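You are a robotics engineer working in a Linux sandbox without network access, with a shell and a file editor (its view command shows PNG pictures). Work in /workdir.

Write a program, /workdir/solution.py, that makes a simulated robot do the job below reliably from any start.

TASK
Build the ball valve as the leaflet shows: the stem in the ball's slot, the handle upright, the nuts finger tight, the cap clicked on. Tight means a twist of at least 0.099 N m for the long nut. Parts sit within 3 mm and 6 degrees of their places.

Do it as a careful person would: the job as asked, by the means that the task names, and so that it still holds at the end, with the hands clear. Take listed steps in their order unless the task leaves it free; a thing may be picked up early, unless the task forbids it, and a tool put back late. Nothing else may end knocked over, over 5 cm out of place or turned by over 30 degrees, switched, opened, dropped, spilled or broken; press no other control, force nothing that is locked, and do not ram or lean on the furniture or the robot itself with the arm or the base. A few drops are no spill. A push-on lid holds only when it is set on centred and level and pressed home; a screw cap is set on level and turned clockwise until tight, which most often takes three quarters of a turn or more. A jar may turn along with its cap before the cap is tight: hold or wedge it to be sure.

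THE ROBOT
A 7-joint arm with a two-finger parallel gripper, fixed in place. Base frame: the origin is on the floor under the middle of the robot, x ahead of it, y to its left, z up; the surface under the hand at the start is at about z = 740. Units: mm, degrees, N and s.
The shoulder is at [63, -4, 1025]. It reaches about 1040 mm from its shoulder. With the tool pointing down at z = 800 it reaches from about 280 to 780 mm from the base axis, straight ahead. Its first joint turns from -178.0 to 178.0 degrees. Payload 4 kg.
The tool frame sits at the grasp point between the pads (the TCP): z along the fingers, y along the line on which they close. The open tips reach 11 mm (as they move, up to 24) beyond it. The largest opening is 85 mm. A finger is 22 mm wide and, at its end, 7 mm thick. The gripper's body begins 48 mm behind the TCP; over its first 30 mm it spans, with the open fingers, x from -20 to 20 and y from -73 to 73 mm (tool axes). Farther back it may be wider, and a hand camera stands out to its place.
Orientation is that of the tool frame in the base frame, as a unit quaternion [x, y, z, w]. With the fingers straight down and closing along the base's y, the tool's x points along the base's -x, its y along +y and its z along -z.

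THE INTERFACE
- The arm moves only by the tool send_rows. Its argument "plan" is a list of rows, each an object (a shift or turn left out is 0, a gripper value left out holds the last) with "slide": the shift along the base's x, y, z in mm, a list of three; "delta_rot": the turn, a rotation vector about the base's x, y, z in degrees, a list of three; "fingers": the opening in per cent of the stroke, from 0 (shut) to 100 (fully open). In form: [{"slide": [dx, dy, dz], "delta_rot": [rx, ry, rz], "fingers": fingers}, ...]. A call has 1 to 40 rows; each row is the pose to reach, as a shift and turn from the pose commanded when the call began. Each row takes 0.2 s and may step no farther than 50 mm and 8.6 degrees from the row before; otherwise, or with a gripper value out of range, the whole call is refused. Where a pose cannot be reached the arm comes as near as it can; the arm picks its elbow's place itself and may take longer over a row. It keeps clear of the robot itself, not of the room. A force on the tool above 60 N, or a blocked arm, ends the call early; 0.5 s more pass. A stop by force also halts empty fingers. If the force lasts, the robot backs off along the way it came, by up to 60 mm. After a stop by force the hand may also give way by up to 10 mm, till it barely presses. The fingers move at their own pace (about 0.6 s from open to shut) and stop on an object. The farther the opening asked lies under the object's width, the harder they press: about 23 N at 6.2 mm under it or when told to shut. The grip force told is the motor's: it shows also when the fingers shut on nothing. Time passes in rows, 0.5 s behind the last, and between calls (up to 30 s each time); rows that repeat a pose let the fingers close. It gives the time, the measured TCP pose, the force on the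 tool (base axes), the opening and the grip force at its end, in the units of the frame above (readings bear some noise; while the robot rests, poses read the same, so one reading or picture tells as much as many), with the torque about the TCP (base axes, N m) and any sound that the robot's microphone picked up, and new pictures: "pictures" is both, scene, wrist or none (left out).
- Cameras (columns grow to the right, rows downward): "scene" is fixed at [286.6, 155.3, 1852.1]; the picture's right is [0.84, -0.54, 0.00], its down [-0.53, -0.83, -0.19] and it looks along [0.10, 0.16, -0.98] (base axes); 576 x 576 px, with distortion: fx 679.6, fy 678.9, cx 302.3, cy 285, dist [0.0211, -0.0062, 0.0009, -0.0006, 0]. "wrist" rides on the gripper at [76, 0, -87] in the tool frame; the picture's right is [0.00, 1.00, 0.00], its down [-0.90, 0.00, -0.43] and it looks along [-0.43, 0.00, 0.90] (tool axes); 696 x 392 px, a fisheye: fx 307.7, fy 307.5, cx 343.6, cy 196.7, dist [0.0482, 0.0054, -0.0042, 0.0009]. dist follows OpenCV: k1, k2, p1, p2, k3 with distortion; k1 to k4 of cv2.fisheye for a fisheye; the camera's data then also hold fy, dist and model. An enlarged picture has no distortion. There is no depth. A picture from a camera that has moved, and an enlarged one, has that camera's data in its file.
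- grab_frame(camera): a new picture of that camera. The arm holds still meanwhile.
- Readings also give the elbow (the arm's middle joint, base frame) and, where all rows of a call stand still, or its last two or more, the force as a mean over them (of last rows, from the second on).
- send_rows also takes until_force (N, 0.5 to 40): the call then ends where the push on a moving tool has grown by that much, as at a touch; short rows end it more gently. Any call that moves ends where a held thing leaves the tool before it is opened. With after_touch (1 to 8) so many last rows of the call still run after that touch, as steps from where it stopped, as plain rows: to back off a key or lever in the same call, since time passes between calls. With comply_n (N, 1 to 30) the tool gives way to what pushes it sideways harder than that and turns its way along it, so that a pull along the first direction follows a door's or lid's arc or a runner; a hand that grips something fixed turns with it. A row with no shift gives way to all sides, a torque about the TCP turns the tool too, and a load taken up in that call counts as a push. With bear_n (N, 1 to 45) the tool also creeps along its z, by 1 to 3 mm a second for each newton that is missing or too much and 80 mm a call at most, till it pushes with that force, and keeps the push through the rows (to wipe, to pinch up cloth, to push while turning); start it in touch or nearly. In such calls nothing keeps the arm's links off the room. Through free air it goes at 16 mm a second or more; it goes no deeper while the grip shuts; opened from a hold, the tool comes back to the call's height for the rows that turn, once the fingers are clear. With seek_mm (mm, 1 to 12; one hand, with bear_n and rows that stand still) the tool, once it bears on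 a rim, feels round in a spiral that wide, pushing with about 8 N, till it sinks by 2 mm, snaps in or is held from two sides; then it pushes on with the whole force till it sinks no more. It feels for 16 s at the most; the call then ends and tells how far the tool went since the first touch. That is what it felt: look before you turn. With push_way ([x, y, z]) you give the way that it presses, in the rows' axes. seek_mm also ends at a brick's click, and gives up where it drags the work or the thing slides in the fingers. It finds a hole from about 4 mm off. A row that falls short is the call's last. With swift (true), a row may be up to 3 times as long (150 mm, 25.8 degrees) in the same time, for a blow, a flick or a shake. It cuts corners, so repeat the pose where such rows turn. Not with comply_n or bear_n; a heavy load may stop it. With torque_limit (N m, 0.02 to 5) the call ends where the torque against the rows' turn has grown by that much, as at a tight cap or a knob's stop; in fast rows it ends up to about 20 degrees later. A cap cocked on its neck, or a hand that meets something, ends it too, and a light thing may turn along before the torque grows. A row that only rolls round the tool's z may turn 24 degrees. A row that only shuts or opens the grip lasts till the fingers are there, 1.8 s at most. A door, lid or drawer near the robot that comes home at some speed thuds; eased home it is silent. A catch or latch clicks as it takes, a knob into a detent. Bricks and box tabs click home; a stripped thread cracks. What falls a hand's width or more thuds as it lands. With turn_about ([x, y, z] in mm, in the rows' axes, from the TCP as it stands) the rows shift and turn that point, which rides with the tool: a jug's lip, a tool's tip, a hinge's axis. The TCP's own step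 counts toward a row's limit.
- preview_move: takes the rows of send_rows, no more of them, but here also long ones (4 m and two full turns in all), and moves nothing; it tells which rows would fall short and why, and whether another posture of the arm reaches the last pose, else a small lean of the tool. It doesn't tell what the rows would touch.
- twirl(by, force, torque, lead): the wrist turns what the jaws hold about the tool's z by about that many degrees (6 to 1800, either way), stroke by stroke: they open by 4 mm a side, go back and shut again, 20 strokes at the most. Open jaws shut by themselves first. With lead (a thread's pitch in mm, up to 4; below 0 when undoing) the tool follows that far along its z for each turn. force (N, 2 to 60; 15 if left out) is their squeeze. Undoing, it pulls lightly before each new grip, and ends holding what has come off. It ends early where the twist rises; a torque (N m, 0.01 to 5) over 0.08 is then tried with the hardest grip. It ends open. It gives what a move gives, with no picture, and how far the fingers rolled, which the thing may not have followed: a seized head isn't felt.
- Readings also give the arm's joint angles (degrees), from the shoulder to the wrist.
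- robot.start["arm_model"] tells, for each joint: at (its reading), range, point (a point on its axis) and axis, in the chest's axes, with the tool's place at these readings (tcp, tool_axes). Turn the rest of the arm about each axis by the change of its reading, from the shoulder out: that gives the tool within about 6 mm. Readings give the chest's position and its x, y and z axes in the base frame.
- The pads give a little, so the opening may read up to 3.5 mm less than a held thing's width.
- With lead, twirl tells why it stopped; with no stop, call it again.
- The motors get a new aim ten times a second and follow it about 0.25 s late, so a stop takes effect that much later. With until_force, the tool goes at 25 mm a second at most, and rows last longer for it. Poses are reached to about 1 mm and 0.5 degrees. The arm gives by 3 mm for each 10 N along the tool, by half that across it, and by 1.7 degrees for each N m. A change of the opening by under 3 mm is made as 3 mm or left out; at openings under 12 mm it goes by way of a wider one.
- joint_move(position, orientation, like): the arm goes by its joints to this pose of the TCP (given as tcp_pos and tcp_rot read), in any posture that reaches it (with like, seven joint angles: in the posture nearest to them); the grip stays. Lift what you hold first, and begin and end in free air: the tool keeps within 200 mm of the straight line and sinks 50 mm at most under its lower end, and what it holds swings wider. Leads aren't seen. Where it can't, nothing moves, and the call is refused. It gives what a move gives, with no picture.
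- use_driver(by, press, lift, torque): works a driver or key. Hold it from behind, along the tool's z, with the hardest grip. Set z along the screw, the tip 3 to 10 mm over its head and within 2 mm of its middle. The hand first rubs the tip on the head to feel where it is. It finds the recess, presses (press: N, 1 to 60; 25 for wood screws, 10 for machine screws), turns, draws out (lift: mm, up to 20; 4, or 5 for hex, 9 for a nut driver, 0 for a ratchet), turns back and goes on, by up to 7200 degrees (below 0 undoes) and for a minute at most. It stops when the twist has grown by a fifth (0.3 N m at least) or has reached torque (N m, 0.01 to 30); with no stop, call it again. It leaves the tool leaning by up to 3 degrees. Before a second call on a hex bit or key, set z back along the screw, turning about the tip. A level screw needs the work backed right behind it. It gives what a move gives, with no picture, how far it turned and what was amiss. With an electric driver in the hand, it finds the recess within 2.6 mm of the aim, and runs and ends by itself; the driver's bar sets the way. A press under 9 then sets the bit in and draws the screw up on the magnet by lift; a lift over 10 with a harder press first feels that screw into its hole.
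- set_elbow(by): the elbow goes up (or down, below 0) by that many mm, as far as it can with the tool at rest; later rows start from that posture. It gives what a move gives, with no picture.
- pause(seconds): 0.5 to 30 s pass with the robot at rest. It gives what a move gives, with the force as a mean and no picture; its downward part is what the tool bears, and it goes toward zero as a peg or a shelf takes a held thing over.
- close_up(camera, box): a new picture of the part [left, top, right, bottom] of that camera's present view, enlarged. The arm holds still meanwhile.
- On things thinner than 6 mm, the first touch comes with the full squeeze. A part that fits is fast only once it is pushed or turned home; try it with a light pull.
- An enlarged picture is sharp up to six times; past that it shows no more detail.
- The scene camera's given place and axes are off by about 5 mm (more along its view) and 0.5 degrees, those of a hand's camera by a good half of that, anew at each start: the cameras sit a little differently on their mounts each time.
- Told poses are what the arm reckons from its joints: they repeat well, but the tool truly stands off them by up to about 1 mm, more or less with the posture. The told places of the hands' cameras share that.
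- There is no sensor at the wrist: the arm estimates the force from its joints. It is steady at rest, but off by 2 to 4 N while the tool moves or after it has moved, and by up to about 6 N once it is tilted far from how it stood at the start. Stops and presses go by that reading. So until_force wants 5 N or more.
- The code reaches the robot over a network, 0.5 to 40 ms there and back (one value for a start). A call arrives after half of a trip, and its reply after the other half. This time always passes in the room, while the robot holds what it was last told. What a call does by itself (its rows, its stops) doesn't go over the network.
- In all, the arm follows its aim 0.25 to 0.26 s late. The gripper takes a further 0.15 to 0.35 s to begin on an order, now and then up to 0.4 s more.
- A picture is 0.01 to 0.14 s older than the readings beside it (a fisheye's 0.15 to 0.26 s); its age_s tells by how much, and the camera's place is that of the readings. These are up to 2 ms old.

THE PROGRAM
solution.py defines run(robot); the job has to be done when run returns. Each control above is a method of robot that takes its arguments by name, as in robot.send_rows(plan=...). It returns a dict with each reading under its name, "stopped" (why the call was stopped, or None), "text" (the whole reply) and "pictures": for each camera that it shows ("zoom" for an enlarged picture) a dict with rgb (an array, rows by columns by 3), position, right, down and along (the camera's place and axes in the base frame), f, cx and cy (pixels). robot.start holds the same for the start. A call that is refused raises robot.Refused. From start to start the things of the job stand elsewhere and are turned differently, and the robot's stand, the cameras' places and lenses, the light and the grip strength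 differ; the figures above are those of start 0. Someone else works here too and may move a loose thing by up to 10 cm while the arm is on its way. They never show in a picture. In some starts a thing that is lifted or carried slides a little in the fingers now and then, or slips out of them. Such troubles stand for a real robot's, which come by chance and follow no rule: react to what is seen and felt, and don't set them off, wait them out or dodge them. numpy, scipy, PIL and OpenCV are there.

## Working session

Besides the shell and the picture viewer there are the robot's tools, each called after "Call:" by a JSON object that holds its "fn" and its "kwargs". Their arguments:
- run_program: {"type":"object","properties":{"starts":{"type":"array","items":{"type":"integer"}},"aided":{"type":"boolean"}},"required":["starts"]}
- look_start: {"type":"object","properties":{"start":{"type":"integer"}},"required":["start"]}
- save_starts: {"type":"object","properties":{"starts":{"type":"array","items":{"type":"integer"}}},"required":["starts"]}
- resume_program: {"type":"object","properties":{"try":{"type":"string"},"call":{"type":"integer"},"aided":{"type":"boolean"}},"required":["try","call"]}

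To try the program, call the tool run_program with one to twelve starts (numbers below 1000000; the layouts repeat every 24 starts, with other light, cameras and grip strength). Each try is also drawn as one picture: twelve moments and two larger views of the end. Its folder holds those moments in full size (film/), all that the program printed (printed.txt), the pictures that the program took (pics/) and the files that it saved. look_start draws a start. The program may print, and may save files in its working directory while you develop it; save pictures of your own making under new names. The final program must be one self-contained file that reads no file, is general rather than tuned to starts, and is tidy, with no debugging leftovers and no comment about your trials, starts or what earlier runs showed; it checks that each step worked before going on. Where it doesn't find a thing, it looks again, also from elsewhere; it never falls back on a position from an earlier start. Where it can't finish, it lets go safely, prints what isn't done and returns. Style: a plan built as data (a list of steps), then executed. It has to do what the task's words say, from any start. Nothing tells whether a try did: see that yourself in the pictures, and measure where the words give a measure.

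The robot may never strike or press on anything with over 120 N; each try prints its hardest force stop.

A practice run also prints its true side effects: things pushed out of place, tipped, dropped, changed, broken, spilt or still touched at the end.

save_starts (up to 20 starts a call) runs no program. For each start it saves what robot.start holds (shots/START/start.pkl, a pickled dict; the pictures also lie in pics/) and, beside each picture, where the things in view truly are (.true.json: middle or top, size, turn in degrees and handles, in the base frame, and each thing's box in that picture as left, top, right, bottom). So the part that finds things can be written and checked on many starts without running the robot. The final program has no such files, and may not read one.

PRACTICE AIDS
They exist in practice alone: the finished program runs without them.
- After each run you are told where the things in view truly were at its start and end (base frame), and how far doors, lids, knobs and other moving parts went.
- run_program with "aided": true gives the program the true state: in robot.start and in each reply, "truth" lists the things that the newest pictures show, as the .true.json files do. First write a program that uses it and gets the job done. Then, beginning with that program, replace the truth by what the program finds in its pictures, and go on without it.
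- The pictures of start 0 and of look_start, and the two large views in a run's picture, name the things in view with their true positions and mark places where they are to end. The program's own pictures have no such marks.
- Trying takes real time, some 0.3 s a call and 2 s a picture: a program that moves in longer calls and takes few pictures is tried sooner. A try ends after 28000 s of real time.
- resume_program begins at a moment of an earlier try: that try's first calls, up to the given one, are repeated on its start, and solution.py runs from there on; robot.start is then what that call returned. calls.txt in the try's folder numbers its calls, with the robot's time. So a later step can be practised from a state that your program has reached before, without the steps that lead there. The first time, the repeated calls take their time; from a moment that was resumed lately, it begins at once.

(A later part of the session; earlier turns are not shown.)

```bash
cd /workdir; cat dev/src/c_view.py
```

```text
# ---------------------------------------------------------------- pictures


# Each paint's tint (red against green, blue against green, lightness; all as logarithms) and its scatter.
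PAINTS = {
    'table': ((-0.20, -0.17, 4.75), (0.04, 0.035, 0.40)),
    'tray': ((0.00, 0.03, 4.52), (0.03, 0.03, 0.15)),
    'steel': ((-0.01, -0.05, 5.00), (0.08, 0.06, 0.50)),
    'black': ((0.02, 0.01, 3.80), (0.04, 0.04, 0.30)),
    'teal': ((-0.46, -0.14, 4.85), (0.10, 0.06, 0.40)),
    'brass': ((0.20, -0.70, 4.70), (0.12, 0.22, 0.50)),
    'red': ((0.95, -0.08, 4.60), (0.28, 0.12, 0.50)),
    'blue': ((-0.23, 0.25, 4.55), (0.10, 0.11, 0.40)),
}


def tint(rgb):
    c = np.log(rgb + 4)
    return np.stack([c[..., 0] - c[..., 1], c[..., 2] - c[..., 1], c.mean(-1)], -1)


class View:
    """A picture with its camera; `mount` corrects the camera's told pose, and `hand` is the gripper's shape and pose."""

    def __init__(self, picture, mount=np.eye(4), hand=()):
        self.data, self.hand = picture, list(hand)
        self.rgb = picture['rgb'].astype(np.float32)
        told = np.eye(4)
        told[:3] = np.stack([picture[k] for k in ('right', 'down', 'along', 'position')], 1)
        told[:3, :3] = Rotation.from_matrix(told[:3, :3]).as_matrix()
        self.told = told
        self.pose = told @ mount

    @property
    def eye(self):
        return self.pose[:3, 3]

    def project(self, points, pose=None):
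        p, d = apply(inv(self.pose if pose is None else pose), points), self.data
        x, y, z = p[..., 0], p[..., 1], p[..., 2]
        if d.get('model') == 'fisheye':
            r = np.hypot(x, y) + 1e-9
            t = np.arctan2(r, z)
            scale = t * np.polyval([*d['dist'][::-1], 1], t * t) / r
            u, v = x * scale, y * scale
        else:
            u, v = x / np.maximum(z, 1), y / np.maximum(z, 1)
            if 'dist' in d:
                k1, k2, p1, p2, k3 = d['dist']
                r2 = np.minimum(u * u + v * v, 1)
                scale = 1 + r2 * (k1 + r2 * (k2 + r2 * k3))
                u, v = (u * scale + 2 * p1 * u * v + p2 * (r2 + 2 * u * u),
                        v * scale + 2 * p2 * u * v + p1 * (r2 + 2 * v * v))
        return np.stack([d['cx'] + d['f'] * u, d['cy'] + d.get('fy', d['f']) * v], -1)

    def shows(self, uv, margin=3):
        h, w = self.rgb.shape[:2]
        return (uv[..., 0] > margin) & (uv[..., 0] < w - 1 - margin) & (uv[..., 1] > margin) & (uv[..., 1] < h - 1 - margin)

    def scale(self, point):
        """Pixels per mm at this point."""
        return self.data['f'] / max(apply(inv(self.pose), point)[2], 1)

    @cached_property
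    def tone(self):
        """The picture, smoothed, with its dark tones spread."""
        return cv2.GaussianBlur(np.sqrt(self.rgb + 10) * 20, (0, 0), 1.0)

    @cached_property
    def cast(self):
        """How the picture's colours are off, going by the table and the trays in it."""
        t = tint(cv2.resize(self.rgb, (100, 100), interpolation=cv2.INTER_AREA)).reshape(-1, 3)
        off = np.concatenate([t - PAINTS['table'][0], (t - PAINTS['tray'][0])[::3]])
        cast = np.zeros(3)
        for width in (0.1, 0.08, 0.06, 0.05, 0.04, 0.03):
            weight = np.exp(-0.5 * (((off - cast) / [width, width, 4 * width]) ** 2).sum(1))
            cast = weight @ off / (weight.sum() + 1)
        return cast

    def paint(self, name, rgb):
        """How likely these colours of the picture are this paint and no other."""
        t = tint(rgb) - self.cast
        odds = {k: np.exp(-0.5 * (((t - mean) / scatter) ** 2).sum(-1)) / np.prod(scatter) for k, (mean, scatter) in PAINTS.items()}
        return (odds[name] / (sum(odds.values()) + 1)).astype(np.float32)

    def coat(self, kind, T, screens=()):
        """What share of the thing is in sight, and how far that share has the thing's paint."""
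        points = apply(T, kind.model.core[:300])
        uv = self.project(points)
        uv = uv[self.shows(uv) & ~screened(points, self.eye, [*screens, *self.hand])]
        return len(uv) / len(points), self.paint(kind.paint, sample(self.rgb, uv)).mean() if len(uv) else 0.0

    def plan(self, middle, half, scale):
        """The picture as from straight above: `half` mm round `middle` and at its height, `scale` pixels to a mm."""
        n = int(half * scale)
        steps = np.arange(-n, n + 1) / scale
        uv = self.project(middle + np.dstack([*np.meshgrid(steps, -steps), np.zeros((len(steps),) * 2)]))
        smooth = cv2.GaussianBlur(self.rgb, (0, 0), max(0.4 * self.scale(middle) / scale, 0.3))
        x, y, z = (self.eye - middle) * scale
        plan = View({'rgb': sample(smooth, uv), 'position': self.eye, 'right': (1, 0, 0), 'down': (0, -1, 0), 'along': (0, 0, -1),
                     'f': z, 'cx': n + x, 'cy': n - y})
        return plan, self.shows(uv)

    def trace(self, model, T, screens=()):
        """The model's visible edge points, their places and normals in the picture, and their weights."""
        k, weight = model.visible(T, self.eye, screens)
        points = model.points[k]
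        uv = self.project(apply(T, points))
        along = self.project(apply(T, points + 0.1 * model.tangents[k])) - uv
        weight = weight * np.minimum(norm(along) / (0.1 * self.scale(T[:3, 3])), 1)
        seen = self.shows(uv)
        return points[seen], uv[seen], unit(along[seen])[:, ::-1] * [1, -1], weight[seen]

    def nearest_edge(self, uv, normal, reach):
        """How far along each normal the best edge lies (pixels), and how distinct it is (0 to 1)."""
        n = int(np.ceil(reach)) + 2
        steps = np.arange(-n, n + 1.0)
        line = uv[:, None] + normal[:, None] * steps[:, None]
        side = normal[:, None, ::-1] * [1.5, -1.5]
        left, middle, right = (sample(self.tone, line + k * side) for k in (-1, 0, 1))
        across = norm(np.gradient(left + middle + right, axis=1)) / 3
        power = np.maximum(across - norm(left - right) / 3, 0)
        peak = np.zeros_like(power, bool)
        peak[:, 1:-1] = (across[:, 1:-1] >= across[:, :-2]) & (across[:, 1:-1] > across[:, 2:])
        merit = peak * power / (power + 8) * np.exp(-(steps / reach) ** 2)
        best = np.clip(merit.argmax(1), 1, 2 * n - 1)
        rows = np.arange(len(uv))
        a, b, c = (across[rows, best + k] for k in (-1, 0, 1))
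        fine = np.clip(0.5 * (a - c) / np.minimum(a - 2 * b + c, -1e-6), -0.5, 0.5)
        found = power[rows, best] * peak[rows, best]
        return steps[best] + fine, found ** 2 / (found ** 2 + 9)


def sample(image, uv):
    flat = uv.reshape(-1, uv.shape[-2], 2).astype(np.float32)
    out = cv2.remap(image, flat, None, cv2.INTER_LINEAR, borderMode=cv2.BORDER_REPLICATE)
    return out.reshape(uv.shape[:-1] + image.shape[2:])


def grain(rgb):
    """The edges' doubled direction at each pixel, longer where they are more distinct."""
    gx, gy = (cv2.Sobel(np.sqrt(rgb + 10) * 20, cv2.CV_32F, a, 1 - a, scale=0.125) for a in (1, 0))
    xx, yy, xy = (gx * gx).sum(2), (gy * gy).sum(2), (gx * gy).sum(2)
    return cv2.GaussianBlur(np.dstack([xx - yy, 2 * xy]) / (xx + yy + 60)[..., None], (0, 0), 0.8)


def stencil(plan, model, T, size):
    """What the model looks like in a plan view: its edges' doubled direction, and its silhouette against its surround."""
    _, uv, normal, weight = plan.trace(model, T)
    corner = len(plan.rgb) // 2 - size
    out = np.zeros((2 * size + 1, 2 * size + 1, 3), np.float32)
    u, v = np.clip(np.round(uv).astype(int) - corner, 0, 2 * size).T
    nx, ny = normal.T
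    np.add.at(out, (v, u), np.stack([nx * nx - ny * ny, 2 * nx * ny, 0 * nx], 1) * weight[:, None] / (weight.sum() + 1e-6))
    u, v = np.clip(np.round(plan.project(apply(T, model.core))).astype(int) - corner, 0, 2 * size).T
    inside = np.zeros(out.shape[:2], np.uint8)
    inside[v, u] = 1
    inside = cv2.morphologyEx(inside, cv2.MORPH_CLOSE, np.ones((3, 3)))
    around = cv2.dilate(inside, np.ones((7, 7))) - cv2.dilate(inside, np.ones((3, 3)))
    out[..., 2] = 0.5 * (inside / inside.sum() - around / around.sum())
    return out


def search(kind, view, middle, half, rests):
    """The likeliest poses of a thing that rests within `half` mm of `middle`, a point on the ground."""
    scale = min(24 / kind.model.radius, 1.6)
    found = []
    for rest in rests:
        centre = middle + rest[:3, 3]
        level = apply(placed(rest, centre), kind.model.points[kind.model.visible(placed(rest, centre), view.eye)[0]])[:, 2].mean()
        stretch = (view.eye[2] - level) / (view.eye[2] - centre[2])
        size = int(kind.model.radius * scale * norm(view.eye - centre) / (view.eye[2] - centre[2])) + 5
        origin = view.eye + (centre - view.eye) * stretch
        plan, shown = view.plan(origin, half + size / scale, scale)
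        field = np.dstack([grain(plan.rgb), view.paint(kind.paint, plan.rgb)]) * shown[..., None]
        poses = [placed(turn(z=yaw) @ rest, centre) for yaw in kind.yaws(rest)]
        scores = np.stack([cv2.matchTemplate(field, stencil(plan, kind.model, T, size), cv2.TM_CCORR) for T in poses])
        best = scores.max(0)
        for v, u in np.argwhere((best >= cv2.dilate(best, np.ones((9, 9)))) & (best > 0.25)):
            away = (np.array([u, v]) - len(best) // 2) * [1, -1] / scale / stretch
            found.append((best[v, u], shift(*away) @ poses[scores[:, v, u].argmax()]))
    return sorted(found, key=lambda f: -f[0])[:40]


def fit(model, T, views, spread, reaches=(1.6, 0.9, 0.5), screens=(), axes=np.eye(4)):
    """Pull the model's edges onto the pictures' edges. `spread` is how unsure the pose is in its three
    shifts and three turns, along `axes`. Returns the pose and the share of edges that agree with it."""
    start, x = T, np.zeros(6)
    spread = np.maximum(np.array(spread, float), 1e-4)

    def moved(x):
        step = axes[:3, :3] @ x[:3], axes[:3, :3] @ x[3:]
        return placed(turn(*step[1]) @ start, start[:3, 3] + step[0])

    agree = 0.0
    for reach in reaches:
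        traces = [(view, view.trace(model, moved(x), [*screens, *view.hand])) for view in views]
        traces = [(view, t) for view, t in traces if len(t[0]) > 8]
        if not traces:
            return T, 0.0
        for _ in range(3):
            T = moved(x)
            nudged = [moved(x + 0.01 * e) for e in np.eye(6)]
            rows, gaps, weights, shares, fine = [], [], [], [], []
            for view, (points, _, normal, weight) in traces:
                scale = view.scale(T[:3, 3])
                uv = view.project(apply(T, points))
                gap, distinct = view.nearest_edge(uv, normal, max(reach * scale, 2))
                rows.append(np.stack([((view.project(apply(N, points)) - uv) * normal).sum(1) for N in nudged], 1) * 100 / scale)
                gaps.append(gap / scale)
                weights.append(weight * distinct)
                shares.append(weight)
                fine.append(np.full(len(gap), max(0.4, 1.2 / scale)))
            J, gap, weight, share, fine = (np.concatenate(c) for c in (rows, gaps, weights, shares, fine))
            step = np.zeros(6)
            for _ in range(4):
                w = weight / (1 + ((gap - J @ step) / (0.4 * reach)) ** 2) * 600 / share.sum()
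                step = np.linalg.solve(J.T @ (J * w[:, None]) + np.diag(spread ** -2), J.T @ (w * gap) - x / spread ** 2)
            x = x + step
            agree = (weight * np.exp(-((gap - J @ step) / fine) ** 2)).sum() / share.sum()
    return moved(x), agree


def merit(kind, T, views, agree, screens):
    """How well a fitted pose bears out: by its edges, by its paint, and by how much of it is in sight."""
    seen, paint = np.array([view.coat(kind, T, screens) for view in views]).T
    return agree * np.sqrt((seen * paint).sum() / (seen.sum() + 1e-6)) * min(1, seen.max() / 0.6)


def slot_in(view, T):
    """The ball's pose, turned to the darkest upright stripe on its near side; and how much darker than both flanks that is."""
    x, z = (a.ravel() for a in np.meshgrid([-1, 0, 1], np.linspace(-6, 9, 12)))
    stripes = [np.stack([u, -np.sqrt(20.7 ** 2 - u ** 2 - z ** 2), z], 1) for u in (3 * x, x - 5.5, x + 5.5)]
    ahead = heading(apply(inv(T), view.eye)) + 90
    poses = [T @ turn(z=ahead + yaw) for yaw in np.arange(-56, 57.0)]
    light = np.log(view.rgb.mean(2) + 4)
    slot, left, right = (sample(light, view.project(np.stack([apply(U, stripe) for U in poses]))).mean(1) for stripe in stripes)
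    best = (np.minimum(left, right) - slot).argmax()
    T, _ = fit(BALL, poses[best], [view], (0.5, 0.5, 0.01, 0.01, 0.01, 4), (0.9, 0.5))
    return T, min(left[best], right[best]) - slot[best]


def calibrate(views, fixture):
    """The hand camera's true mount and the fixture's pose, from pictures of the fixture; and how well they fit."""
    marks = np.array([(x, y, z) for x, y in STUDS for z in (38, 110)] + [(x, y, 10) for x in (-76, 76) for y in (-58, 58)])
    fits = [fit(FIXTURE, fixture, [view], (8, 8, 6, 0.5, 0.5, 3), (9, 6, 3.5, 2, 1, 0.5)) for view in views]
    seen = [view.project(apply(T, marks)) for view, (T, _) in zip(views, fits)]
    spreads = np.array([(2, 2, 3, 0.3, 0.3, 0.3), (20, 20, 10, 0.1, 0.1, 5)] + [(0.3, 0.3, 0.3, 0.04, 0.04, 0.04)] * len(views))

    def poses(x):
        return [shift(*p[:3]) @ turn(*p[3:]) for p in x.reshape(-1, 6)]

    def misfit(x):
        mount, moved, *wobbles = poses(x)
        gaps = [view.project(apply(fixture @ moved, marks), view.told @ mount @ wobble) - uv for view, wobble, uv in zip(views, wobbles, seen)]
        return np.concatenate([x / spreads.ravel(), np.ravel(gaps) / 0.4])

    mount, moved, *_ = poses(least_squares(misfit, np.zeros(spreads.size)).x)
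    return mount, fixture @ moved, min(agree for _, agree in fits)


def find_leaflet(views, fixture):
    """The leaflet's pose, from the patch behind the fixture where no picture shows bare table."""
    tables = [cv2.GaussianBlur(view.paint('table', view.rgb), (0, 0), 4) for view in views]

    def bare(poses, inset):
        edge = [(x, inset, 0) for x in np.linspace(-190, 190, 30)] + [(s * (210 - inset), y, 0) for s in (-1, 1) for y in range(25, 130, 8)]
        points = np.stack([apply(T, edge) for T in poses])
        places = [view.project(points) for view in views]
        return np.max([sample(table, uv) * view.shows(uv) for table, view, uv in zip(tables, views, places)], 0).mean(1)

    best, steps = fixture @ shift(0, 170), np.linspace(-1, 1, 17)
    for span, turned, inset in ((240, 20, 22), (40, 6, 7), (10, 2, 4)):
        poses = [best @ shift(span * a, span * b / 2) @ turn(z=turned * c) for a in steps for b in steps for c in steps[::2]]
        best = poses[(bare(poses, -inset) - 2 * bare(poses, inset)).argmax()]
    return best
```

```bash
cd /workdir; cat dev/src/d_arm.py dev/src/e_world.py
```

```text
# ---------------------------------------------------------------- the arm

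STROKE = 85.0
UP = np.array([0.0, 0.0, 1.0])


def hand(yaw, tilt=0.0, position=(0, 0, 0)):
    """The tool pointing down, its camera looking along `yaw`, its fingers leaning that way by `tilt`."""
    return shift(*position) @ turn(z=yaw) @ turn(y=180 - tilt)


def lean(T):
    """The rotation vector that tips the tool from straight down to where it points."""
    return unit(np.cross(-UP, T[:3, 2])) * angle_between(-UP, T[:3, 2])


def hand_yaw(T):
    return heading((turn(*-lean(T)) @ T)[:3, 1]) - 90


def fingertip(opening):
    """How far the fingertips reach beyond the TCP."""
    return np.sqrt(57.5 ** 2 - (opening / 2 - 5.6) ** 2) - 33.0


def pinching(point, yaw, tilt, sink, width):
    """The tool pose whose pads close on the point, with their lowest corner `sink` under it."""
    T, slope = hand(yaw, tilt), np.radians(abs(tilt))
    inward = np.clip(0.6 * sink / max(np.tan(slope), 1e-6), 4, 11)
    under = point - UP * (sink - inward * np.sin(slope))
    return placed(T, under - apply(T, [np.sign(tilt) * (11 - inward), 0, fingertip(width)]))


@lru_cache(None)
def gripper(opening):
    """The hand's shape in the tool frame."""
    t, h = fingertip(opening), opening / 2
    finger = [(11, h, h + 7.5, t - 38, t), (8, h, h + 12, t - 38, t - 14), (14, h + 1, h + 30, t - 56, t - 35)]
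    return Model([*[box(-x, x, *sorted((side * a, side * b)), z0, z1) for x, a, b, z0, z1 in finger for side in (-1, 1)],
                  box(-20, 20, -h - 14, h + 14, -98, t - 39), box(-14, 14, -0.45 * h - 56, 0.45 * h + 56, -102, t - 62),
                  box(-44, 44, -44, 44, -260, -97), box(-62, -36, -16, 16, -120, -76), box(40, 85, -46, 46, -160, -118),
                  slab(outline(4, 16), -32, 0, at=shift(76, 0, -87) @ turn(y=-25.5))], 4.0)


class Arm:
    """Moves the tool and takes the hand camera's pictures. `aim` is the pose last commanded."""

    def __init__(self, robot):
        self.robot = robot
        self.state = robot.start
        self.aim = self.pose
        self.mount, self.heard = np.eye(4), ''
        self.wide = robot.start['pictures']['wrist']
        self.camera = inv(self.pose) @ View(self.wide).told
        model = robot.start['arm_model']
        joints = robot.start['chest position'] + np.array([*model['point'], model['tcp']]) @ np.array(robot.start['chest axes'])
        self.shoulder = np.r_[joints[0, :2], joints[1, 2]]
        self.upper, self.fore, self.hand = norm(np.diff(joints[1::2], axis=0))

    @property
    def pose(self):
        T = shift(*self.state['tcp_pos'])
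        T[:3, :3] = Rotation.from_quat(self.state['tcp_rot']).as_matrix()
        return T

    @property
    def opening(self):
        return self.state['opening']

    @property
    def force(self):
        return np.array(self.state['wrist_force'])

    @property
    def shape(self):
        return gripper(int(np.clip(round(self.opening), 0, STROKE))), self.pose

    def wrist(self, T):
        """The wrist's middle, from the shoulder."""
        return T[:3, 3] - self.hand * T[:3, 2] - self.shoulder

    def elbow(self, T):
        """The highest place of the elbow, from the shoulder."""
        wrist = self.wrist(T)
        way, along = unit(wrist), (self.upper ** 2 - self.fore ** 2 + wrist @ wrist) / (2 * norm(wrist))
        return way * along + unit(UP - way * way[2]) * np.sqrt(max(self.upper ** 2 - along ** 2, 0))

    def within(self, T):
        """The pose, moved toward the robot or away from it as far as its reach demands."""
        wrist = self.wrist(T)
        out = np.clip(norm(wrist[:2]), 215, np.sqrt((self.upper + self.fore - 14) ** 2 - wrist[2] ** 2))
        return shift(*unit(wrist[:2]) * out - wrist[:2]) @ T

    def reaches(self, T):
        return norm((self.within(T) - T)[:3, 3]) < 0.01 and angle_between(self.wrist(T) - self.elbow(T), T[:3, 2]) < 108

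    def roll(self, T):
        """About the last joint's angle that this pose takes."""
        return wrap(180 + hand_yaw(T) - heading(self.wrist(T)))

    def swing(self, T):
        """The turn of the hand that leads to T without winding the last joint past its end."""
        now, joint = self.aim, self.state['joint angles'][6]
        wound = joint + wrap(self.roll(now) - joint)
        goal = min(self.roll(T) + np.array([-360, 0, 360]), key=lambda a: abs(a - wound) + 16 * max(abs(a) - 175, 0))
        return goal - wound + wrap(heading(self.wrist(T)) - heading(self.wrist(now)))

    def effort(self, T):
        """How awkward the pose is for the arm; about 1 is worth avoiding."""
        sideways = abs(T[:3, 2] @ unit(np.cross(UP, self.wrist(T))))
        return max(abs(self.roll(T)) - 140, 0) / 40 + abs(self.swing(T)) / 300 + 1.5 * sideways

    @staticmethod
    def between(A, B, step=42.0, swing=None):
        """Poses from A to B, a row apart."""
        yaw, tipped, tipping, way = hand_yaw(A), lean(A), lean(B) - lean(A), B[:3, 3] - A[:3, 3]
        swing = wrap(hand_yaw(B) - yaw) if swing is None else swing + wrap(hand_yaw(B) - yaw - swing)
        n = int(max(1, np.ceil(norm(way) / step), np.ceil((abs(swing) + norm(tipping)) / 8)))
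        return [placed(turn(*tipped + tipping * s) @ hand(yaw + swing * s), A[:3, 3] + way * s) for s in np.arange(1, n + 1) / n]

    def follow(self, poses, opening=None, **options):
        """Go through these poses. Returns why the arm stopped short, or None."""
        fingers = {} if opening is None else {'fingers': float(np.clip(opening / STROKE * 100, 0, 100))}
        while poses:
            turned = np.cumsum([norm(rotvec(b @ inv(a))) for a, b in zip([self.aim] + poses, poses)])
            n = min(40, int((turned < 170).sum()))
            plan = [{'slide': (T - self.aim)[:3, 3].tolist(), 'delta_rot': rotvec(T @ inv(self.aim)).tolist(), **fingers} for T in poses[:n]]
            self.state = self.robot.send_rows(plan=plan, **options)
            self.heard += self.state['text'].partition('heard:')[2].partition('\n')[0]
            if self.state['stopped'] or 'out of reach' in self.state['text']:
                self.aim = self.pose
                return self.state['stopped'] or 'out of reach'
            self.aim, poses = poses[n - 1], poses[n:]
        return None

    def go(self, T, opening=None, step=42.0, **options):
        return self.follow(self.between(self.aim, T, step), opening, **options)

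    def move(self, way, opening=None, step=42.0, **options):
        return self.go(shift(*way) @ self.aim, opening, step, **options)

    def grip(self, opening):
        self.follow([self.aim], opening)

    def push(self, way, force):
        """From a touch, push along `way` with this force; then ease off, staying where the push has led."""
        for _ in range(8):
            missing = force + self.force @ way
            if missing < 3 or self.move(way * min(missing / 2.6, 6), step=2):
                break
        self.move(way * min((self.pose - self.aim)[:3, 3] @ way, 0), step=5)

    def twirl(self, degrees, torque, lead):
        self.state = self.robot.twirl(by=degrees, force=15, torque=torque, lead=lead)
        self.aim = self.pose

    def rest_elbow(self):
        """In free air: bring the elbow back up, and the aim back to where the tool is."""
        low = self.shoulder[2] + self.elbow(self.pose)[2] - self.state['elbow'][2]
        if low > 15 and abs(self.roll(self.pose)) < 160:
            self.state = self.robot.set_elbow(by=float(low + 10))
        if norm((self.aim - self.pose)[:3, 3]) > 1.2 or norm(rotvec(self.aim @ inv(self.pose))) > 0.6:
            self.aim = self.pose

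    def look(self, point, half):
        """An enlarged picture of what lies within `half` mm of the point, once the arm has come to rest."""
        self.state = self.robot.pause(seconds=0.6)
        lens, pose = View(self.wide), self.pose @ self.camera
        u, v = lens.project(point, pose @ self.mount)
        height, width = lens.rgb.shape[:2]
        size = np.clip(half / norm(point - pose[:3, 3]) * self.wide['f'], width / 12, height / 2 - 1)
        u, v = np.clip(u, size, width - size), np.clip(v, size, height - size)
        reply = self.robot.close_up(camera='wrist', box=[float(c) for c in (u - size, v - size, u + size, v + size)])
        return View(reply['pictures']['zoom'], self.mount, [self.shape])

    def viewing(self, point, distance, yaw, tilt):
        """The tool pose that has the point on the camera's axis."""
        T = hand(yaw, tilt)
        return placed(T, point - apply(T @ self.camera, [0, 0, distance]))


# ---------------------------------------------------------------- what lies where

WORKTOP = (-560, 560, -252, 360)     # the part of the table, in the fixture's frame, where parts are sought and put
LEVELS = (0.0, 6.0, 9.6, 14.0)       # the table, a tray's floor, the fixture's plate, a tray's ribs


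class Thing:
    def __init__(self, kind, pose):
        self.kind, self.pose = kind, pose
        self.trouble = 0        # how often it could not be gripped

    @property
    def place(self):
        return self.pose[:3, 3]

    @property
    def shape(self):
        return self.kind.model, self.pose


class Bench:
    """What is known of the table: the fixture with what is built on it, the furniture and the loose parts."""

    def __init__(self, fixture):
        self.fixture, self.leaflet = fixture, fixture @ shift(0, 130)
        self.loose, self.built = [], []

    def screens(self, but=None):
        """The shapes that may hide a part, each with its pose."""
        return [(FIXTURE, self.fixture), (LEAFLET, self.leaflet), *[thing.shape for thing in self.built + self.loose if thing is not but]]

    def clear(self, model, T, margin, but=None):
        """Whether a shape keeps this far from the sides of everything, and does not sink into any top."""
        if apply(inv(self.fixture) @ T, model.points)[:, 2].min() < -0.4:
            return False
        shapes, T = self.screens(but) + [(tray, self.fixture) for tray in TRAYS], shift(z=margin + 0.5) @ T
        return not any(touching(model, T, other, pose, margin) for other, pose in shapes)

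    def ground(self, point):
        """The point on the table, a tray's floor or the fixture's plate under this one."""
        x, y, _ = apply(inv(self.fixture), point)
        floors = [(FIXTURE, 9.6)] + [(tray, 6.0) for tray in TRAYS]
        return apply(self.fixture, [x, y, max([0] + [z for model, z in floors if model.contains(np.array([[x, y, 3.0]]))[0]])])

    def vacant(self, kind, T, but=None):
        """Whether a part could be there for all that is known."""
        x, y, _ = apply(inv(self.fixture), T[:3, 3])
        points = apply(T, kind.model.core[:300])
        return (WORKTOP[0] < x < WORKTOP[1] and WORKTOP[2] < y < WORKTOP[3] and max(abs(x), abs(y)) > 20
                and all(model.contains(apply(inv(pose), points)).mean() < 0.06 for model, pose in self.screens(but)))

    def spot(self, kind, areas, rests, count=1, but=None):
        """The best matches for a kind, as (merit, pose); each area is a view, a middle and a half width."""
        found = [(score, T, view, middle) for view, middle, half in areas for score, T in search(kind, view, middle, half, rests)]
        tried = []
        for _, T, view, middle in sorted(found, key=lambda f: -f[0]):
            sight = view.eye - T[:3, 3]
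            T = shift(*sight * (self.ground(T[:3, 3])[2] - middle[2]) / sight[2]) @ T
            screens = self.screens(but)
            fresh = sum(norm(T[:3, 3] - U[:3, 3]) < 10 for _, U in tried) < 2 * len(rests)
            if fresh and self.vacant(kind, T, but) and view.coat(kind, T, screens)[0] > 0.4:
                T, agree = fit(kind.model, T, [view], (3, 3, 2, 1, 1, 8), (4, 2.5, 1.5, 0.9), screens)
                tried.append((merit(kind, T, [view], agree, screens), T))
                if len(tried) >= 2 * count * len(rests) + 2 * len(areas):
                    break
        best = []
        for score, T in sorted(tried, key=lambda f: -f[0]):
            if all(norm(T[:3, 3] - U[:3, 3]) > 10 for _, U in best):
                best.append((score, T))
        return best

    def measure(self, thing, views):
        """Fit a loose part to views from above and from the side: flat or leaning, either way round. Returns the merit."""
        kind, T, screens = thing.kind, thing.pose, self.screens(thing)
        sight = views[0].eye - thing.place
        starts = [shift(*sight * rise / sight[2]) @ T for rise in (0, 4, 8)]
        if kind.model.radius < 15:
            starts += [placed(turn(*tip) @ T, starts[1][:3, 3]) for tip in ((24, 0), (-24, 0), (0, 24), (0, -24))]
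        starts += [T @ other for other in kind.mixups]
        tried = [fit(kind.model, U, views, (3, 3, 3, 8, 8, 8), (3, 1.6, 0.9, 0.5), screens) for U in starts]
        T, agree = max(tried, key=lambda f: f[1])
        thing.pose = T
        for rest in kind.rests:
            axis = kind.upward(T, rest)
            height = apply(inv(self.fixture), T[:3, 3])[2] - rest[2, 3]
            level = min(LEVELS, key=lambda z: abs(z - height))
            if angle_between(axis, UP) < 5:
                U = placed(turn(*unit(np.cross(axis, UP)) * angle_between(axis, UP)) @ T, T[:3, 3])
                U = shift(z=level - height) @ U if abs(level - height) < 1.3 else U
                thing.pose, agree = fit(kind.model, U, views, (1, 1, 0.01, 0.01, 0.01, 3), (0.9, 0.5), screens)
        return merit(kind, thing.pose, views, agree, screens)

    def free_spots(self, near, shoulder):
        """Places on the bare table for a part to be put on, the handiest first."""
        grid = apply(self.fixture, [(x, y, 0) for x in range(-425, 426, 25) for y in range(-200, 126, 25)])
        shapes = self.screens() + [(tray, self.fixture) for tray in TRAYS]
        clutter = np.concatenate([apply(pose, model.points[::7]) for model, pose in shapes])
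        room = cKDTree(clutter[:, :2]).query(grid[:, :2])[0]
        out = norm((grid - shoulder)[:, :2])
        cost = np.maximum(70 - room, 0) / 10 + np.maximum(abs(out - 500) - 90, 0) / 30 + (norm(grid - near) + norm(grid - self.fixture[:3, 3])) / 300
        return [grid[k] for k in np.argsort(cost) if room[k] > 25 and abs(self.ground(grid[k])[2] - grid[k, 2]) < 1]
```

```bash
cd /workdir; cat dev/src/f_job.py
```

```text
# ---------------------------------------------------------------- getting about, and finding things

TABLE = 740.0
TILTS = (0, 10, -10, 20, -20, 30, -30, 40, -40, 50, -50)
SURVEY = [(0, -110), (-280, -110), (-280, 110), (0, 110), (280, 110), (280, -110)]


class Setback(Exception):
    """Something went wrong, and the step starts afresh."""


class Scout:
    """Moves the arm about the bench without touching anything, and finds out what lies where."""

    def __init__(self, robot):
        self.robot, self.arm = robot, Arm(robot)
        self.bench = None
        self.held, self.grip = None, None       # the part in the hand, with its pose in the tool frame; how it was taken
        self.missing = Counter()                # the parts that are not built in yet
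        self.mirages = []                       # where a closer look did not bear out a part
        self.surveys = 0

    def free(self, T, opening, margin, but=None):
        return self.arm.reaches(T) and self.bench.clear(gripper(round(min(opening, STROKE))), T, margin, but)

    def route(self, goal, opening):
        """Poses that lead up, across and down to the goal, as low as is safe."""
        arm, bench = self.arm, self.bench
        shapes = [(gripper(round(opening)), np.eye(4))] + ([self.held.shape] if self.held else [])

        def raised(T, height):
            low = min(apply(T @ G, model.points)[:, 2].min() for model, G in shapes)
            return arm.within(shift(z=max(TABLE + height - low, 0)) @ T)

        def in_front(T):
            return shift(*bench.fixture[:3, 1] * min(-20 - apply(inv(bench.fixture), T[:3, 3])[1], 0)) @ T

        for height, detour in [*product((60, 95, 135, 160, 200), (False, True)), (285, False)] if bench else [(285, False)]:
            A, B = raised(arm.aim, height), raised(goal, height)
            C, D = (in_front(A), in_front(B)) if detour else (A, B)
            across = [raised(T, height) for T in arm.between(A, C) + arm.between(C, D, 38, arm.swing(goal)) + arm.between(D, B)]
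            if bench and all(bench.clear(model, T @ G, 10) for T in across[::-1] for model, G in shapes):
                break
        poses = [arm.aim]
        for T in [A, *across, goal]:
            if not alike(T, poses[-1], 0.05, 0.05):
                poses += arm.between(poses[-1], T, 48)
        return poses[1:]

    def travel(self, goal, opening=None):
        arm = self.arm
        for _ in range(3):
            why = arm.follow(self.route(goal, arm.opening if opening is None else opening) or [goal], opening)
            self.check_hold()
            if why and 'force' in why:
                raise Setback('the hand met something on its way')
            arm.rest_elbow()
            if alike(arm.pose, goal, 3, 2):
                return
        raise Setback('the arm did not get there')

    def check_hold(self):
        if self.held and self.arm.opening < max(self.grip.width - 4.5, 2.5):
            thing, self.held = Thing(self.held.kind, self.arm.pose @ self.held.pose), None
            thing.pose[:3, 3] = self.bench.ground(thing.place) + UP * thing.kind.rests[0][2, 3]
            self.bench.loose.append(thing)
            raise Setback(f'the {thing.kind.name} slipped out of the fingers')

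    def peek(self, point, half, slant, facing=None, but=None):
        """A picture of what lies within `half` mm of the point: `slant` degrees off the vertical, toward `facing` if it can be."""
        arm, near, options = self.arm, max(195, 2.6 * half), []
        for yaw, tilt, back in product(range(0, 360, 30), (-55, -40, -25.5, -10, 0, 10, 20), (0, 60, 140)):
            T = arm.within(arm.viewing(point, near + back, heading(self.bench.fixture[:3, 1]) + yaw, tilt))
            camera = T @ arm.camera
            sight = point - camera[:3, 3]
            askew = 0 if facing is None else abs(wrap(heading(sight) - facing))
            options.append((arm.effort(T) + abs(angle_between(sight, -UP) - slant) / 8 + abs(norm(sight) - near) / 100
                            + angle_between(sight, camera[:3, 2]) / 15 + askew / 12, T))
        marks = point + np.c_[np.r_[ROUND[0][::3] * 0.6, ROUND[0][::6] * 0.2] * half, np.zeros(18)]
        marks = apply(but.pose, but.kind.model.core[:40]) if but else marks
        best = np.inf, None
        for cost, T in sorted(options, key=lambda o: o[0]):
            if cost < best[0] and self.free(T, STROKE, 15):
                cost += 8 * screened(marks, (T @ arm.camera)[:3, 3], [(gripper(round(STROKE)), T), *self.bench.screens(but)]).mean()
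                best = min(best, (cost, T), key=lambda o: o[0])
        if best[1] is None:
            raise Setback('there is no place to look from')
        self.travel(best[1], STROKE)
        return arm.look(point, half)

    def find_fixture(self):
        """The fixture's rough pose, with its y away from the robot; sought in the first pictures, then along an arc."""
        arm = self.arm
        views = [View(picture) for picture in self.robot.start['pictures'].values()]
        for bearing in (None, 0, 50, -50, 100, -100):
            if bearing is not None:
                self.travel(arm.within(arm.viewing(apply(turn(z=bearing), [550, 0, TABLE]), 450, bearing + 180, -25.5)), STROKE)
                views = [View(self.robot.grab_frame(camera=name)['pictures'][name]) for name in ('wrist', 'scene')]
            found = [f for view in views for f in search(BASE, view, np.array([0, 0, TABLE]), 900, BASE.rests)]
            places = [T[:3, 3] for _, T in sorted(found, key=lambda f: -f[0]) if 300 < norm((T[:3, 3] - arm.shoulder)[:2]) < 800]
            for place in places[:2]:
                self.travel(arm.within(arm.viewing(place, 430, heading(arm.shoulder - place), -25.5)), STROKE)
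                view = arm.look(place, 170)
                fits = [fit(FIXTURE, T, [view], (8, 8, 1, 0.1, 0.1, 5), (8, 5, 3, 1.5, 0.9))
                        for _, T in search(BASE, view, place, 110, BASE.rests)[:3]]
                T, agree = max(fits, key=lambda f: f[1], default=(None, 0))
                if agree > 0.4:
                    return T if T[:3, 1] @ (T[:3, 3] - arm.shoulder) > 0 else T @ turn(z=180)
        raise Setback('the fixture was not found')

    def set_up(self):
        """Find the fixture, and learn from it how the hand's camera sits on its mount."""
        arm, self.bench = self.arm, None
        arm.mount = np.eye(4)
        fixture = self.find_fixture()
        self.bench, middle, views = Bench(fixture), apply(fixture, [0, 0, 50]), []
        for yaw, tilt in ((0, 0), (90, 0), (180, 0), (180, -25)):
            self.travel(arm.within(arm.viewing(middle, 240, heading(fixture[:3, 1]) + yaw, tilt)), STROKE)
            views.append(arm.look(middle, 85))
        arm.mount, self.bench.fixture, agree = calibrate(views, fixture)
        if agree < 0.4:
            raise Setback('the pictures of the fixture do not agree')
        self.survey()

    def survey(self):
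        """Look the whole table over for the missing parts, each time from other places."""
        arm, bench, views = self.arm, self.bench, []
        x0, y0, yaw = [(0, 0, 180), (60, 45, 90), (-60, -45, 0), (-60, 45, 270), (60, -45, 180)][self.surveys % 5]
        for x, y in SURVEY:
            point = apply(bench.fixture, [x + x0, y + y0, 0])
            self.travel(arm.within(arm.viewing(point, 420, heading(bench.fixture[:3, 1]) + yaw, -25.5)), STROKE)
            views.append(arm.look(point, 195))
        self.surveys += 1
        bench.leaflet, bench.loose = find_leaflet(views, bench.fixture), []
        areas = [(view, np.r_[view.eye[:2], TABLE + 3], 175) for view in views]
        for name, kind in KINDS.items():
            count = self.missing[name]
            found = bench.spot(kind, areas, kind.usual if self.surveys == 1 else kind.rests, count) if count else []
            found = [(score / (1 + sum(k is kind and norm(T[:3, 3] - place) < 12 for k, place in self.mirages)), T) for score, T in found]
            bench.loose += [Thing(kind, T) for score, T in sorted(found, key=lambda f: -f[0])[:count] if score > kind.least / 2]

    def locate(self, thing):
        """Measure a part at or near the place where it is believed to be. Returns whether it is there."""
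        kind, bench = thing.kind, self.bench
        close = kind.model.radius + 16
        for half in (close, close + 115, close):
            top = self.peek(thing.place, half, 0, but=thing)
            found = bench.spot(kind, [(top, bench.ground(thing.place), half - kind.model.radius + 5)], kind.rests, but=thing)
            if found and found[0][0] > 0.7 * kind.least:
                believed, thing.pose = thing.pose, found[0][1]
                if half > close:
                    continue
                if bench.measure(thing, [top, self.peek(thing.place, close, 38, but=thing)]) > kind.least:
                    return True
                thing.pose = believed
            if half > close:
                break
        self.mirages.append((kind, thing.place))
        bench.loose.remove(thing)
        return False

    def find_slot(self, ball):
        """Turn the ball's pose to where its slot is, which shows only from its own side. Returns whether it was seen."""
        facing = heading(ball.place - self.arm.shoulder)
        for turned in (0, 90, -90, 180, 45, -135):
            view = self.peek(ball.place, 35, 40, facing + turned, ball)
            ball.pose, contrast = slot_in(view, ball.pose)
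            if contrast > 0.5:
                if abs(wrap(heading(ball.place - view.eye) - heading(ball.pose[:3, 1]))) > 35:
                    view = self.peek(ball.place, 35, 40, heading(ball.pose[:3, 1]), ball)
                    ball.pose, contrast = slot_in(view, ball.pose)
                return contrast > 0.5
        return False
```

```bash
cd /workdir; cat dev/src/g_build.py
```

```text
# ---------------------------------------------------------------- handling the parts

# The tool pose that takes a part, the part's pose in the tool frame, its width there, and the opening to come and go with.
Grip = namedtuple('Grip', 'pose carry width opening')
ROOMS = ((10, 2.5), (7, 1.5), (5, 0.6))         # how much wider than a part the fingers open, and how far they keep off all else
NUDGES = ((0, 0), (0, 0), (0.9, 0), (-0.9, 0), (0, 0.9), (0, -0.9), (1.3, 1.3), (-1.3, -1.3), (1.3, -1.3), (-1.3, 1.3))


def key(T):
    return (T.round(1) + 0.0).tobytes()


class Handler(Scout):
    """Picks parts up, sets them aside and brings them to their places."""

    def grips(self, thing, holds):
        """All ways to pinch the part that are within reach, each with its cost."""
        for hold, S in product(holds, thing.kind.twins):
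            U = thing.pose @ S @ hold.frame
            for side, tilt in product((90, -90), TILTS) if abs(U[2, 0]) < 0.1 else ():
                H = pinching(U[:3, 3], heading(U[:3, 0]) + side, tilt, hold.sink, hold.width)
                if self.arm.reaches(H):
                    yield hold.cost + abs(tilt) / 20 + self.arm.effort(H), Grip(H, inv(H) @ thing.pose @ S, hold.width, None)

    def roomy(self, T, width, room, but):
        """Whether the fingers can come to this pose, or leave it, and close on a part."""
        gap, margin = room
        return (self.free(T, width + gap, margin, but) and self.free(T, width, margin, but)
                and all(self.free(T @ shift(z=-back), width + gap, margin, but) for back in (20, 45)))

    def choose(self, thing, options, placing):
        """Of options (cost, grip, how), the cheapest that has room and for which `placing` finds the part's next pose."""
        taken, put = {}, {}
        options = [(cost + 1.5 * k, room, grip, how) for cost, grip, how in options for k, room in enumerate(ROOMS)]
        for _, room, grip, how in sorted(options, key=lambda o: o[0]):
            taking, putting = (room, key(grip.pose)), (room, key(grip.carry), how)
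            if put.get(putting, True) is not None:
                if taking not in taken:
                    fingers = apply(inv(grip.carry), gripper(round(min(grip.width + room[0], STROKE))).points)
                    taken[taking] = not thing.kind.model.contains(fingers, 0.5).any() and self.roomy(grip.pose, grip.width, room, thing)
                if taken[taking]:
                    put[putting] = placing(grip, how, room)
                    if put[putting] is not None:
                        return grip._replace(opening=grip.width + room[0]), put[putting]
        return None

    def plan_fit(self, thing, place):
        """A grip with which the part can go straight to its place, and its pose there; or None."""
        kind, goal, way = thing.kind, self.bench.fixture @ place.goal, self.bench.fixture[:3, :3] @ place.way
        holds = [hold if place.sink is None else hold._replace(sink=place.sink) for hold in kind.holds]

        def leaning(Q, grip):
            """How far the hand leans there; at the front of the valve its camera has to look at it."""
            T = Q @ inv(grip.carry)
            return 180 if T[:3, 0] @ way > 0.3 > abs(way[2]) else angle_between(T[:3, 2], -UP)

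        def placing(grip, _, room):
            goals = [goal @ S for S in kind.twins[:kind.fold] if leaning(goal @ S, grip) < leaning(goal, grip) + 3]
            for Q in sorted(goals, key=lambda Q: self.arm.effort(Q @ inv(grip.carry))):
                poses = [shift(*-way * back) @ Q @ inv(grip.carry) for back in np.linspace(place.short, place.stops[0], 4)]
                if all(self.free(T, grip.width + room[0], room[1], thing) for T in poses):
                    return Q
            return None

        return self.choose(thing, [(cost + leaning(goal, grip) / 15, grip, None) for cost, grip in self.grips(thing, holds)
                                   if leaning(goal, grip) < place.lean], placing)

    def plan_aside(self, thing, wanted):
        """A grip, and a pose on the bare table to put the part in: turned as `wanted`, if one tilt of the hand does that."""
        kind, spots, options = thing.kind, self.bench.free_spots(thing.place, self.arm.shoulder), []
        tops = [(0 if angle_between(kind.upward(wanted, rest), UP) < 5 else 7, S[:3, :3] @ rest[2, :3])
                for rest in kind.rests for S in kind.twins[::max(kind.fold // 2, 1)]] + [(9, None)]
        for (cost, grip), (loss, top) in product(self.grips(thing, kind.holds), tops):
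            x, y, z = grip.pose[2, :3] if top is None else grip.carry[:3, :3] @ top
            tilt = round(np.degrees(np.arctan2(-x, -z)), 1)
            if abs(y) < 0.12 and abs(tilt) < 56:
                options.append((cost + loss + abs(tilt) / 30 + (tilt > 30), grip, tilt))
        return self.choose(thing, options, lambda grip, tilt, room: self.spare_pose(thing, grip, tilt, room, spots))

    def spare_pose(self, thing, grip, tilt, room, spots):
        """A pose on one of the spots in which the tilted hand can leave the part; or None."""
        model = thing.kind.model
        for spot in spots[:20:4]:
            poses = [hand(yaw, tilt) @ grip.carry for yaw in range(0, 360, 30)]
            poses = [placed(Q, spot - UP * (apply(Q, model.points)[:, 2].min() - Q[2, 3])) for Q in poses]
            for Q in sorted(poses, key=lambda Q: self.arm.effort(Q @ inv(grip.carry)))[:5]:
                if self.roomy(Q @ inv(grip.carry), grip.width, room, thing) and self.bench.clear(model, Q, 5, thing):
                    return Q
        return None

    def pick(self, thing, grip):
        """Take the part, after a last look from just over it."""
        arm, kind, screens = self.arm, thing.kind, self.bench.screens(thing)
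        self.travel(grip.pose @ shift(z=-45), grip.opening)
        view = arm.look(thing.place, kind.model.radius + 14)
        T, agree = fit(kind.model, thing.pose, [view], (2, 2, 0.005, 0.005, 0.005, 0.05), (3, 1.6, 0.9, 0.5), screens)
        if merit(kind, T, [view], agree, screens) < 0.6 * kind.least or not alike(T, thing.pose, 4, 8):
            raise Setback(f'the {kind.name} has been moved')
        pose, thing.pose = T @ inv(thing.pose) @ grip.pose, T
        arm.go(pose @ shift(z=-45))
        arm.go(pose, step=5, until_force=9)
        if not alike(arm.pose, pose, 2, 2):
            arm.go(pose @ shift(z=-45))
            raise Setback(f'the fingers met something beside the {kind.name}')
        arm.grip(0)
        if abs(arm.opening - grip.width + 0.5) > 3.5:
            arm.grip(max(grip.opening, arm.opening + 5))
            arm.go(pose @ shift(z=-45))
            raise Setback(f'the fingers did not close on the {kind.name}')
        carry = inv(arm.pose) @ pose @ grip.carry
        carry[1, 3] = grip.carry[1, 3]
        self.bench.loose.remove(thing)
        self.held, self.grip = Thing(kind, carry), grip
        arm.move(UP * 25, step=13)
        self.check_hold()

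    def let_go(self):
        """Open, and draw the fingers back. Returns the part, where it was let go."""
        arm, thing = self.arm, Thing(self.held.kind, self.arm.pose @ self.held.pose)
        self.held = None
        arm.grip(self.grip.opening)
        arm.go(arm.aim @ shift(z=-45), step=15)
        return thing

    def put_down(self, pose):
        tool = pose @ inv(self.held.pose)
        self.travel(shift(z=25) @ tool)
        self.arm.go(shift(z=-1.5) @ tool, step=3, until_force=6)
        self.bench.loose.append(self.let_go())

    def line_up(self, place, goal):
        """From one picture of both, correct where the held part is and where it is to go. Returns the latter."""
        arm, bench, kind = self.arm, self.bench, self.held.kind
        T = arm.pose @ self.held.pose
        view = arm.look(T[:3, 3], max(kind.model.radius + 16, 50))
        firm, slid = (fit(kind.model, T, [view], spread, reaches, bench.screens(), arm.pose) for spread, reaches in (
            ((1, 0.3, 0.02, 0.05, 0.05, 0.05), (2, 1, 0.5)), ((4, 1, 4, 1, 8, 1), (7, 4, 2, 1, 0.5))))
        T, agree = slid if slid[1] > firm[1] + 0.1 else firm
        if agree < 0.5 * kind.least:
            raise Setback(f'the {kind.name} does not sit in the fingers as it should')
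        self.held.pose = inv(arm.pose) @ T
        onto = next((thing for thing in bench.built if thing.kind.name == place.onto), Thing(BASE, bench.fixture))
        screens = [shape for shape in bench.screens() if shape[0] is not onto.kind.model] + [(kind.model, T)]
        seen, agree = fit(onto.kind.model, onto.pose, [view], (1, 1, 0.02, 0.005, 0.005, 0.2), (1.6, 0.9, 0.5), screens)
        return seen @ inv(onto.pose) @ goal if agree > 0.2 and alike(seen, onto.pose, 2.5, 3) else goal

    def insert(self, place, goal):
        """Bring the held part to its place, and keep hold of it."""
        arm, axes = self.arm, self.bench.fixture[:3, :3]
        way = axes @ place.way
        sideways = np.array([axes[:, 0], np.cross(way, axes[:, 0])])

        def at(pose, back):
            return shift(*-way * back) @ pose @ inv(self.held.pose)

        def left(pose):
            return (pose - arm.pose @ self.held.pose)[:3, 3] @ way

        self.travel(at(goal, place.stops[0]))
        entry = arm.aim
        try:
            for before, stop in zip(place.stops, place.stops[1:]):
                seen = self.line_up(place, goal)
                arm.go(at(seen, before))
                arm.go(at(seen, stop), step=5, until_force=8)
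                self.check_hold()
            for nudge in NUDGES:
                seen = shift(*nudge @ sideways) @ self.line_up(place, goal)
                arm.go(at(seen, place.stops[-1]), step=5)
                arm.go(at(seen, -place.past), step=2, until_force=8)
                if place.force and left(seen) < place.short + 3:
                    arm.push(way, place.force)
                self.check_hold()
                if left(seen) < place.short:
                    return
                arm.go(at(seen, place.stops[-1]), step=5)
            raise Setback(f'the {self.held.kind.name} does not go in')
        except Setback:
            arm.move(way * min((entry - arm.aim)[:3, 3] @ way, 0), step=8)
            raise
```

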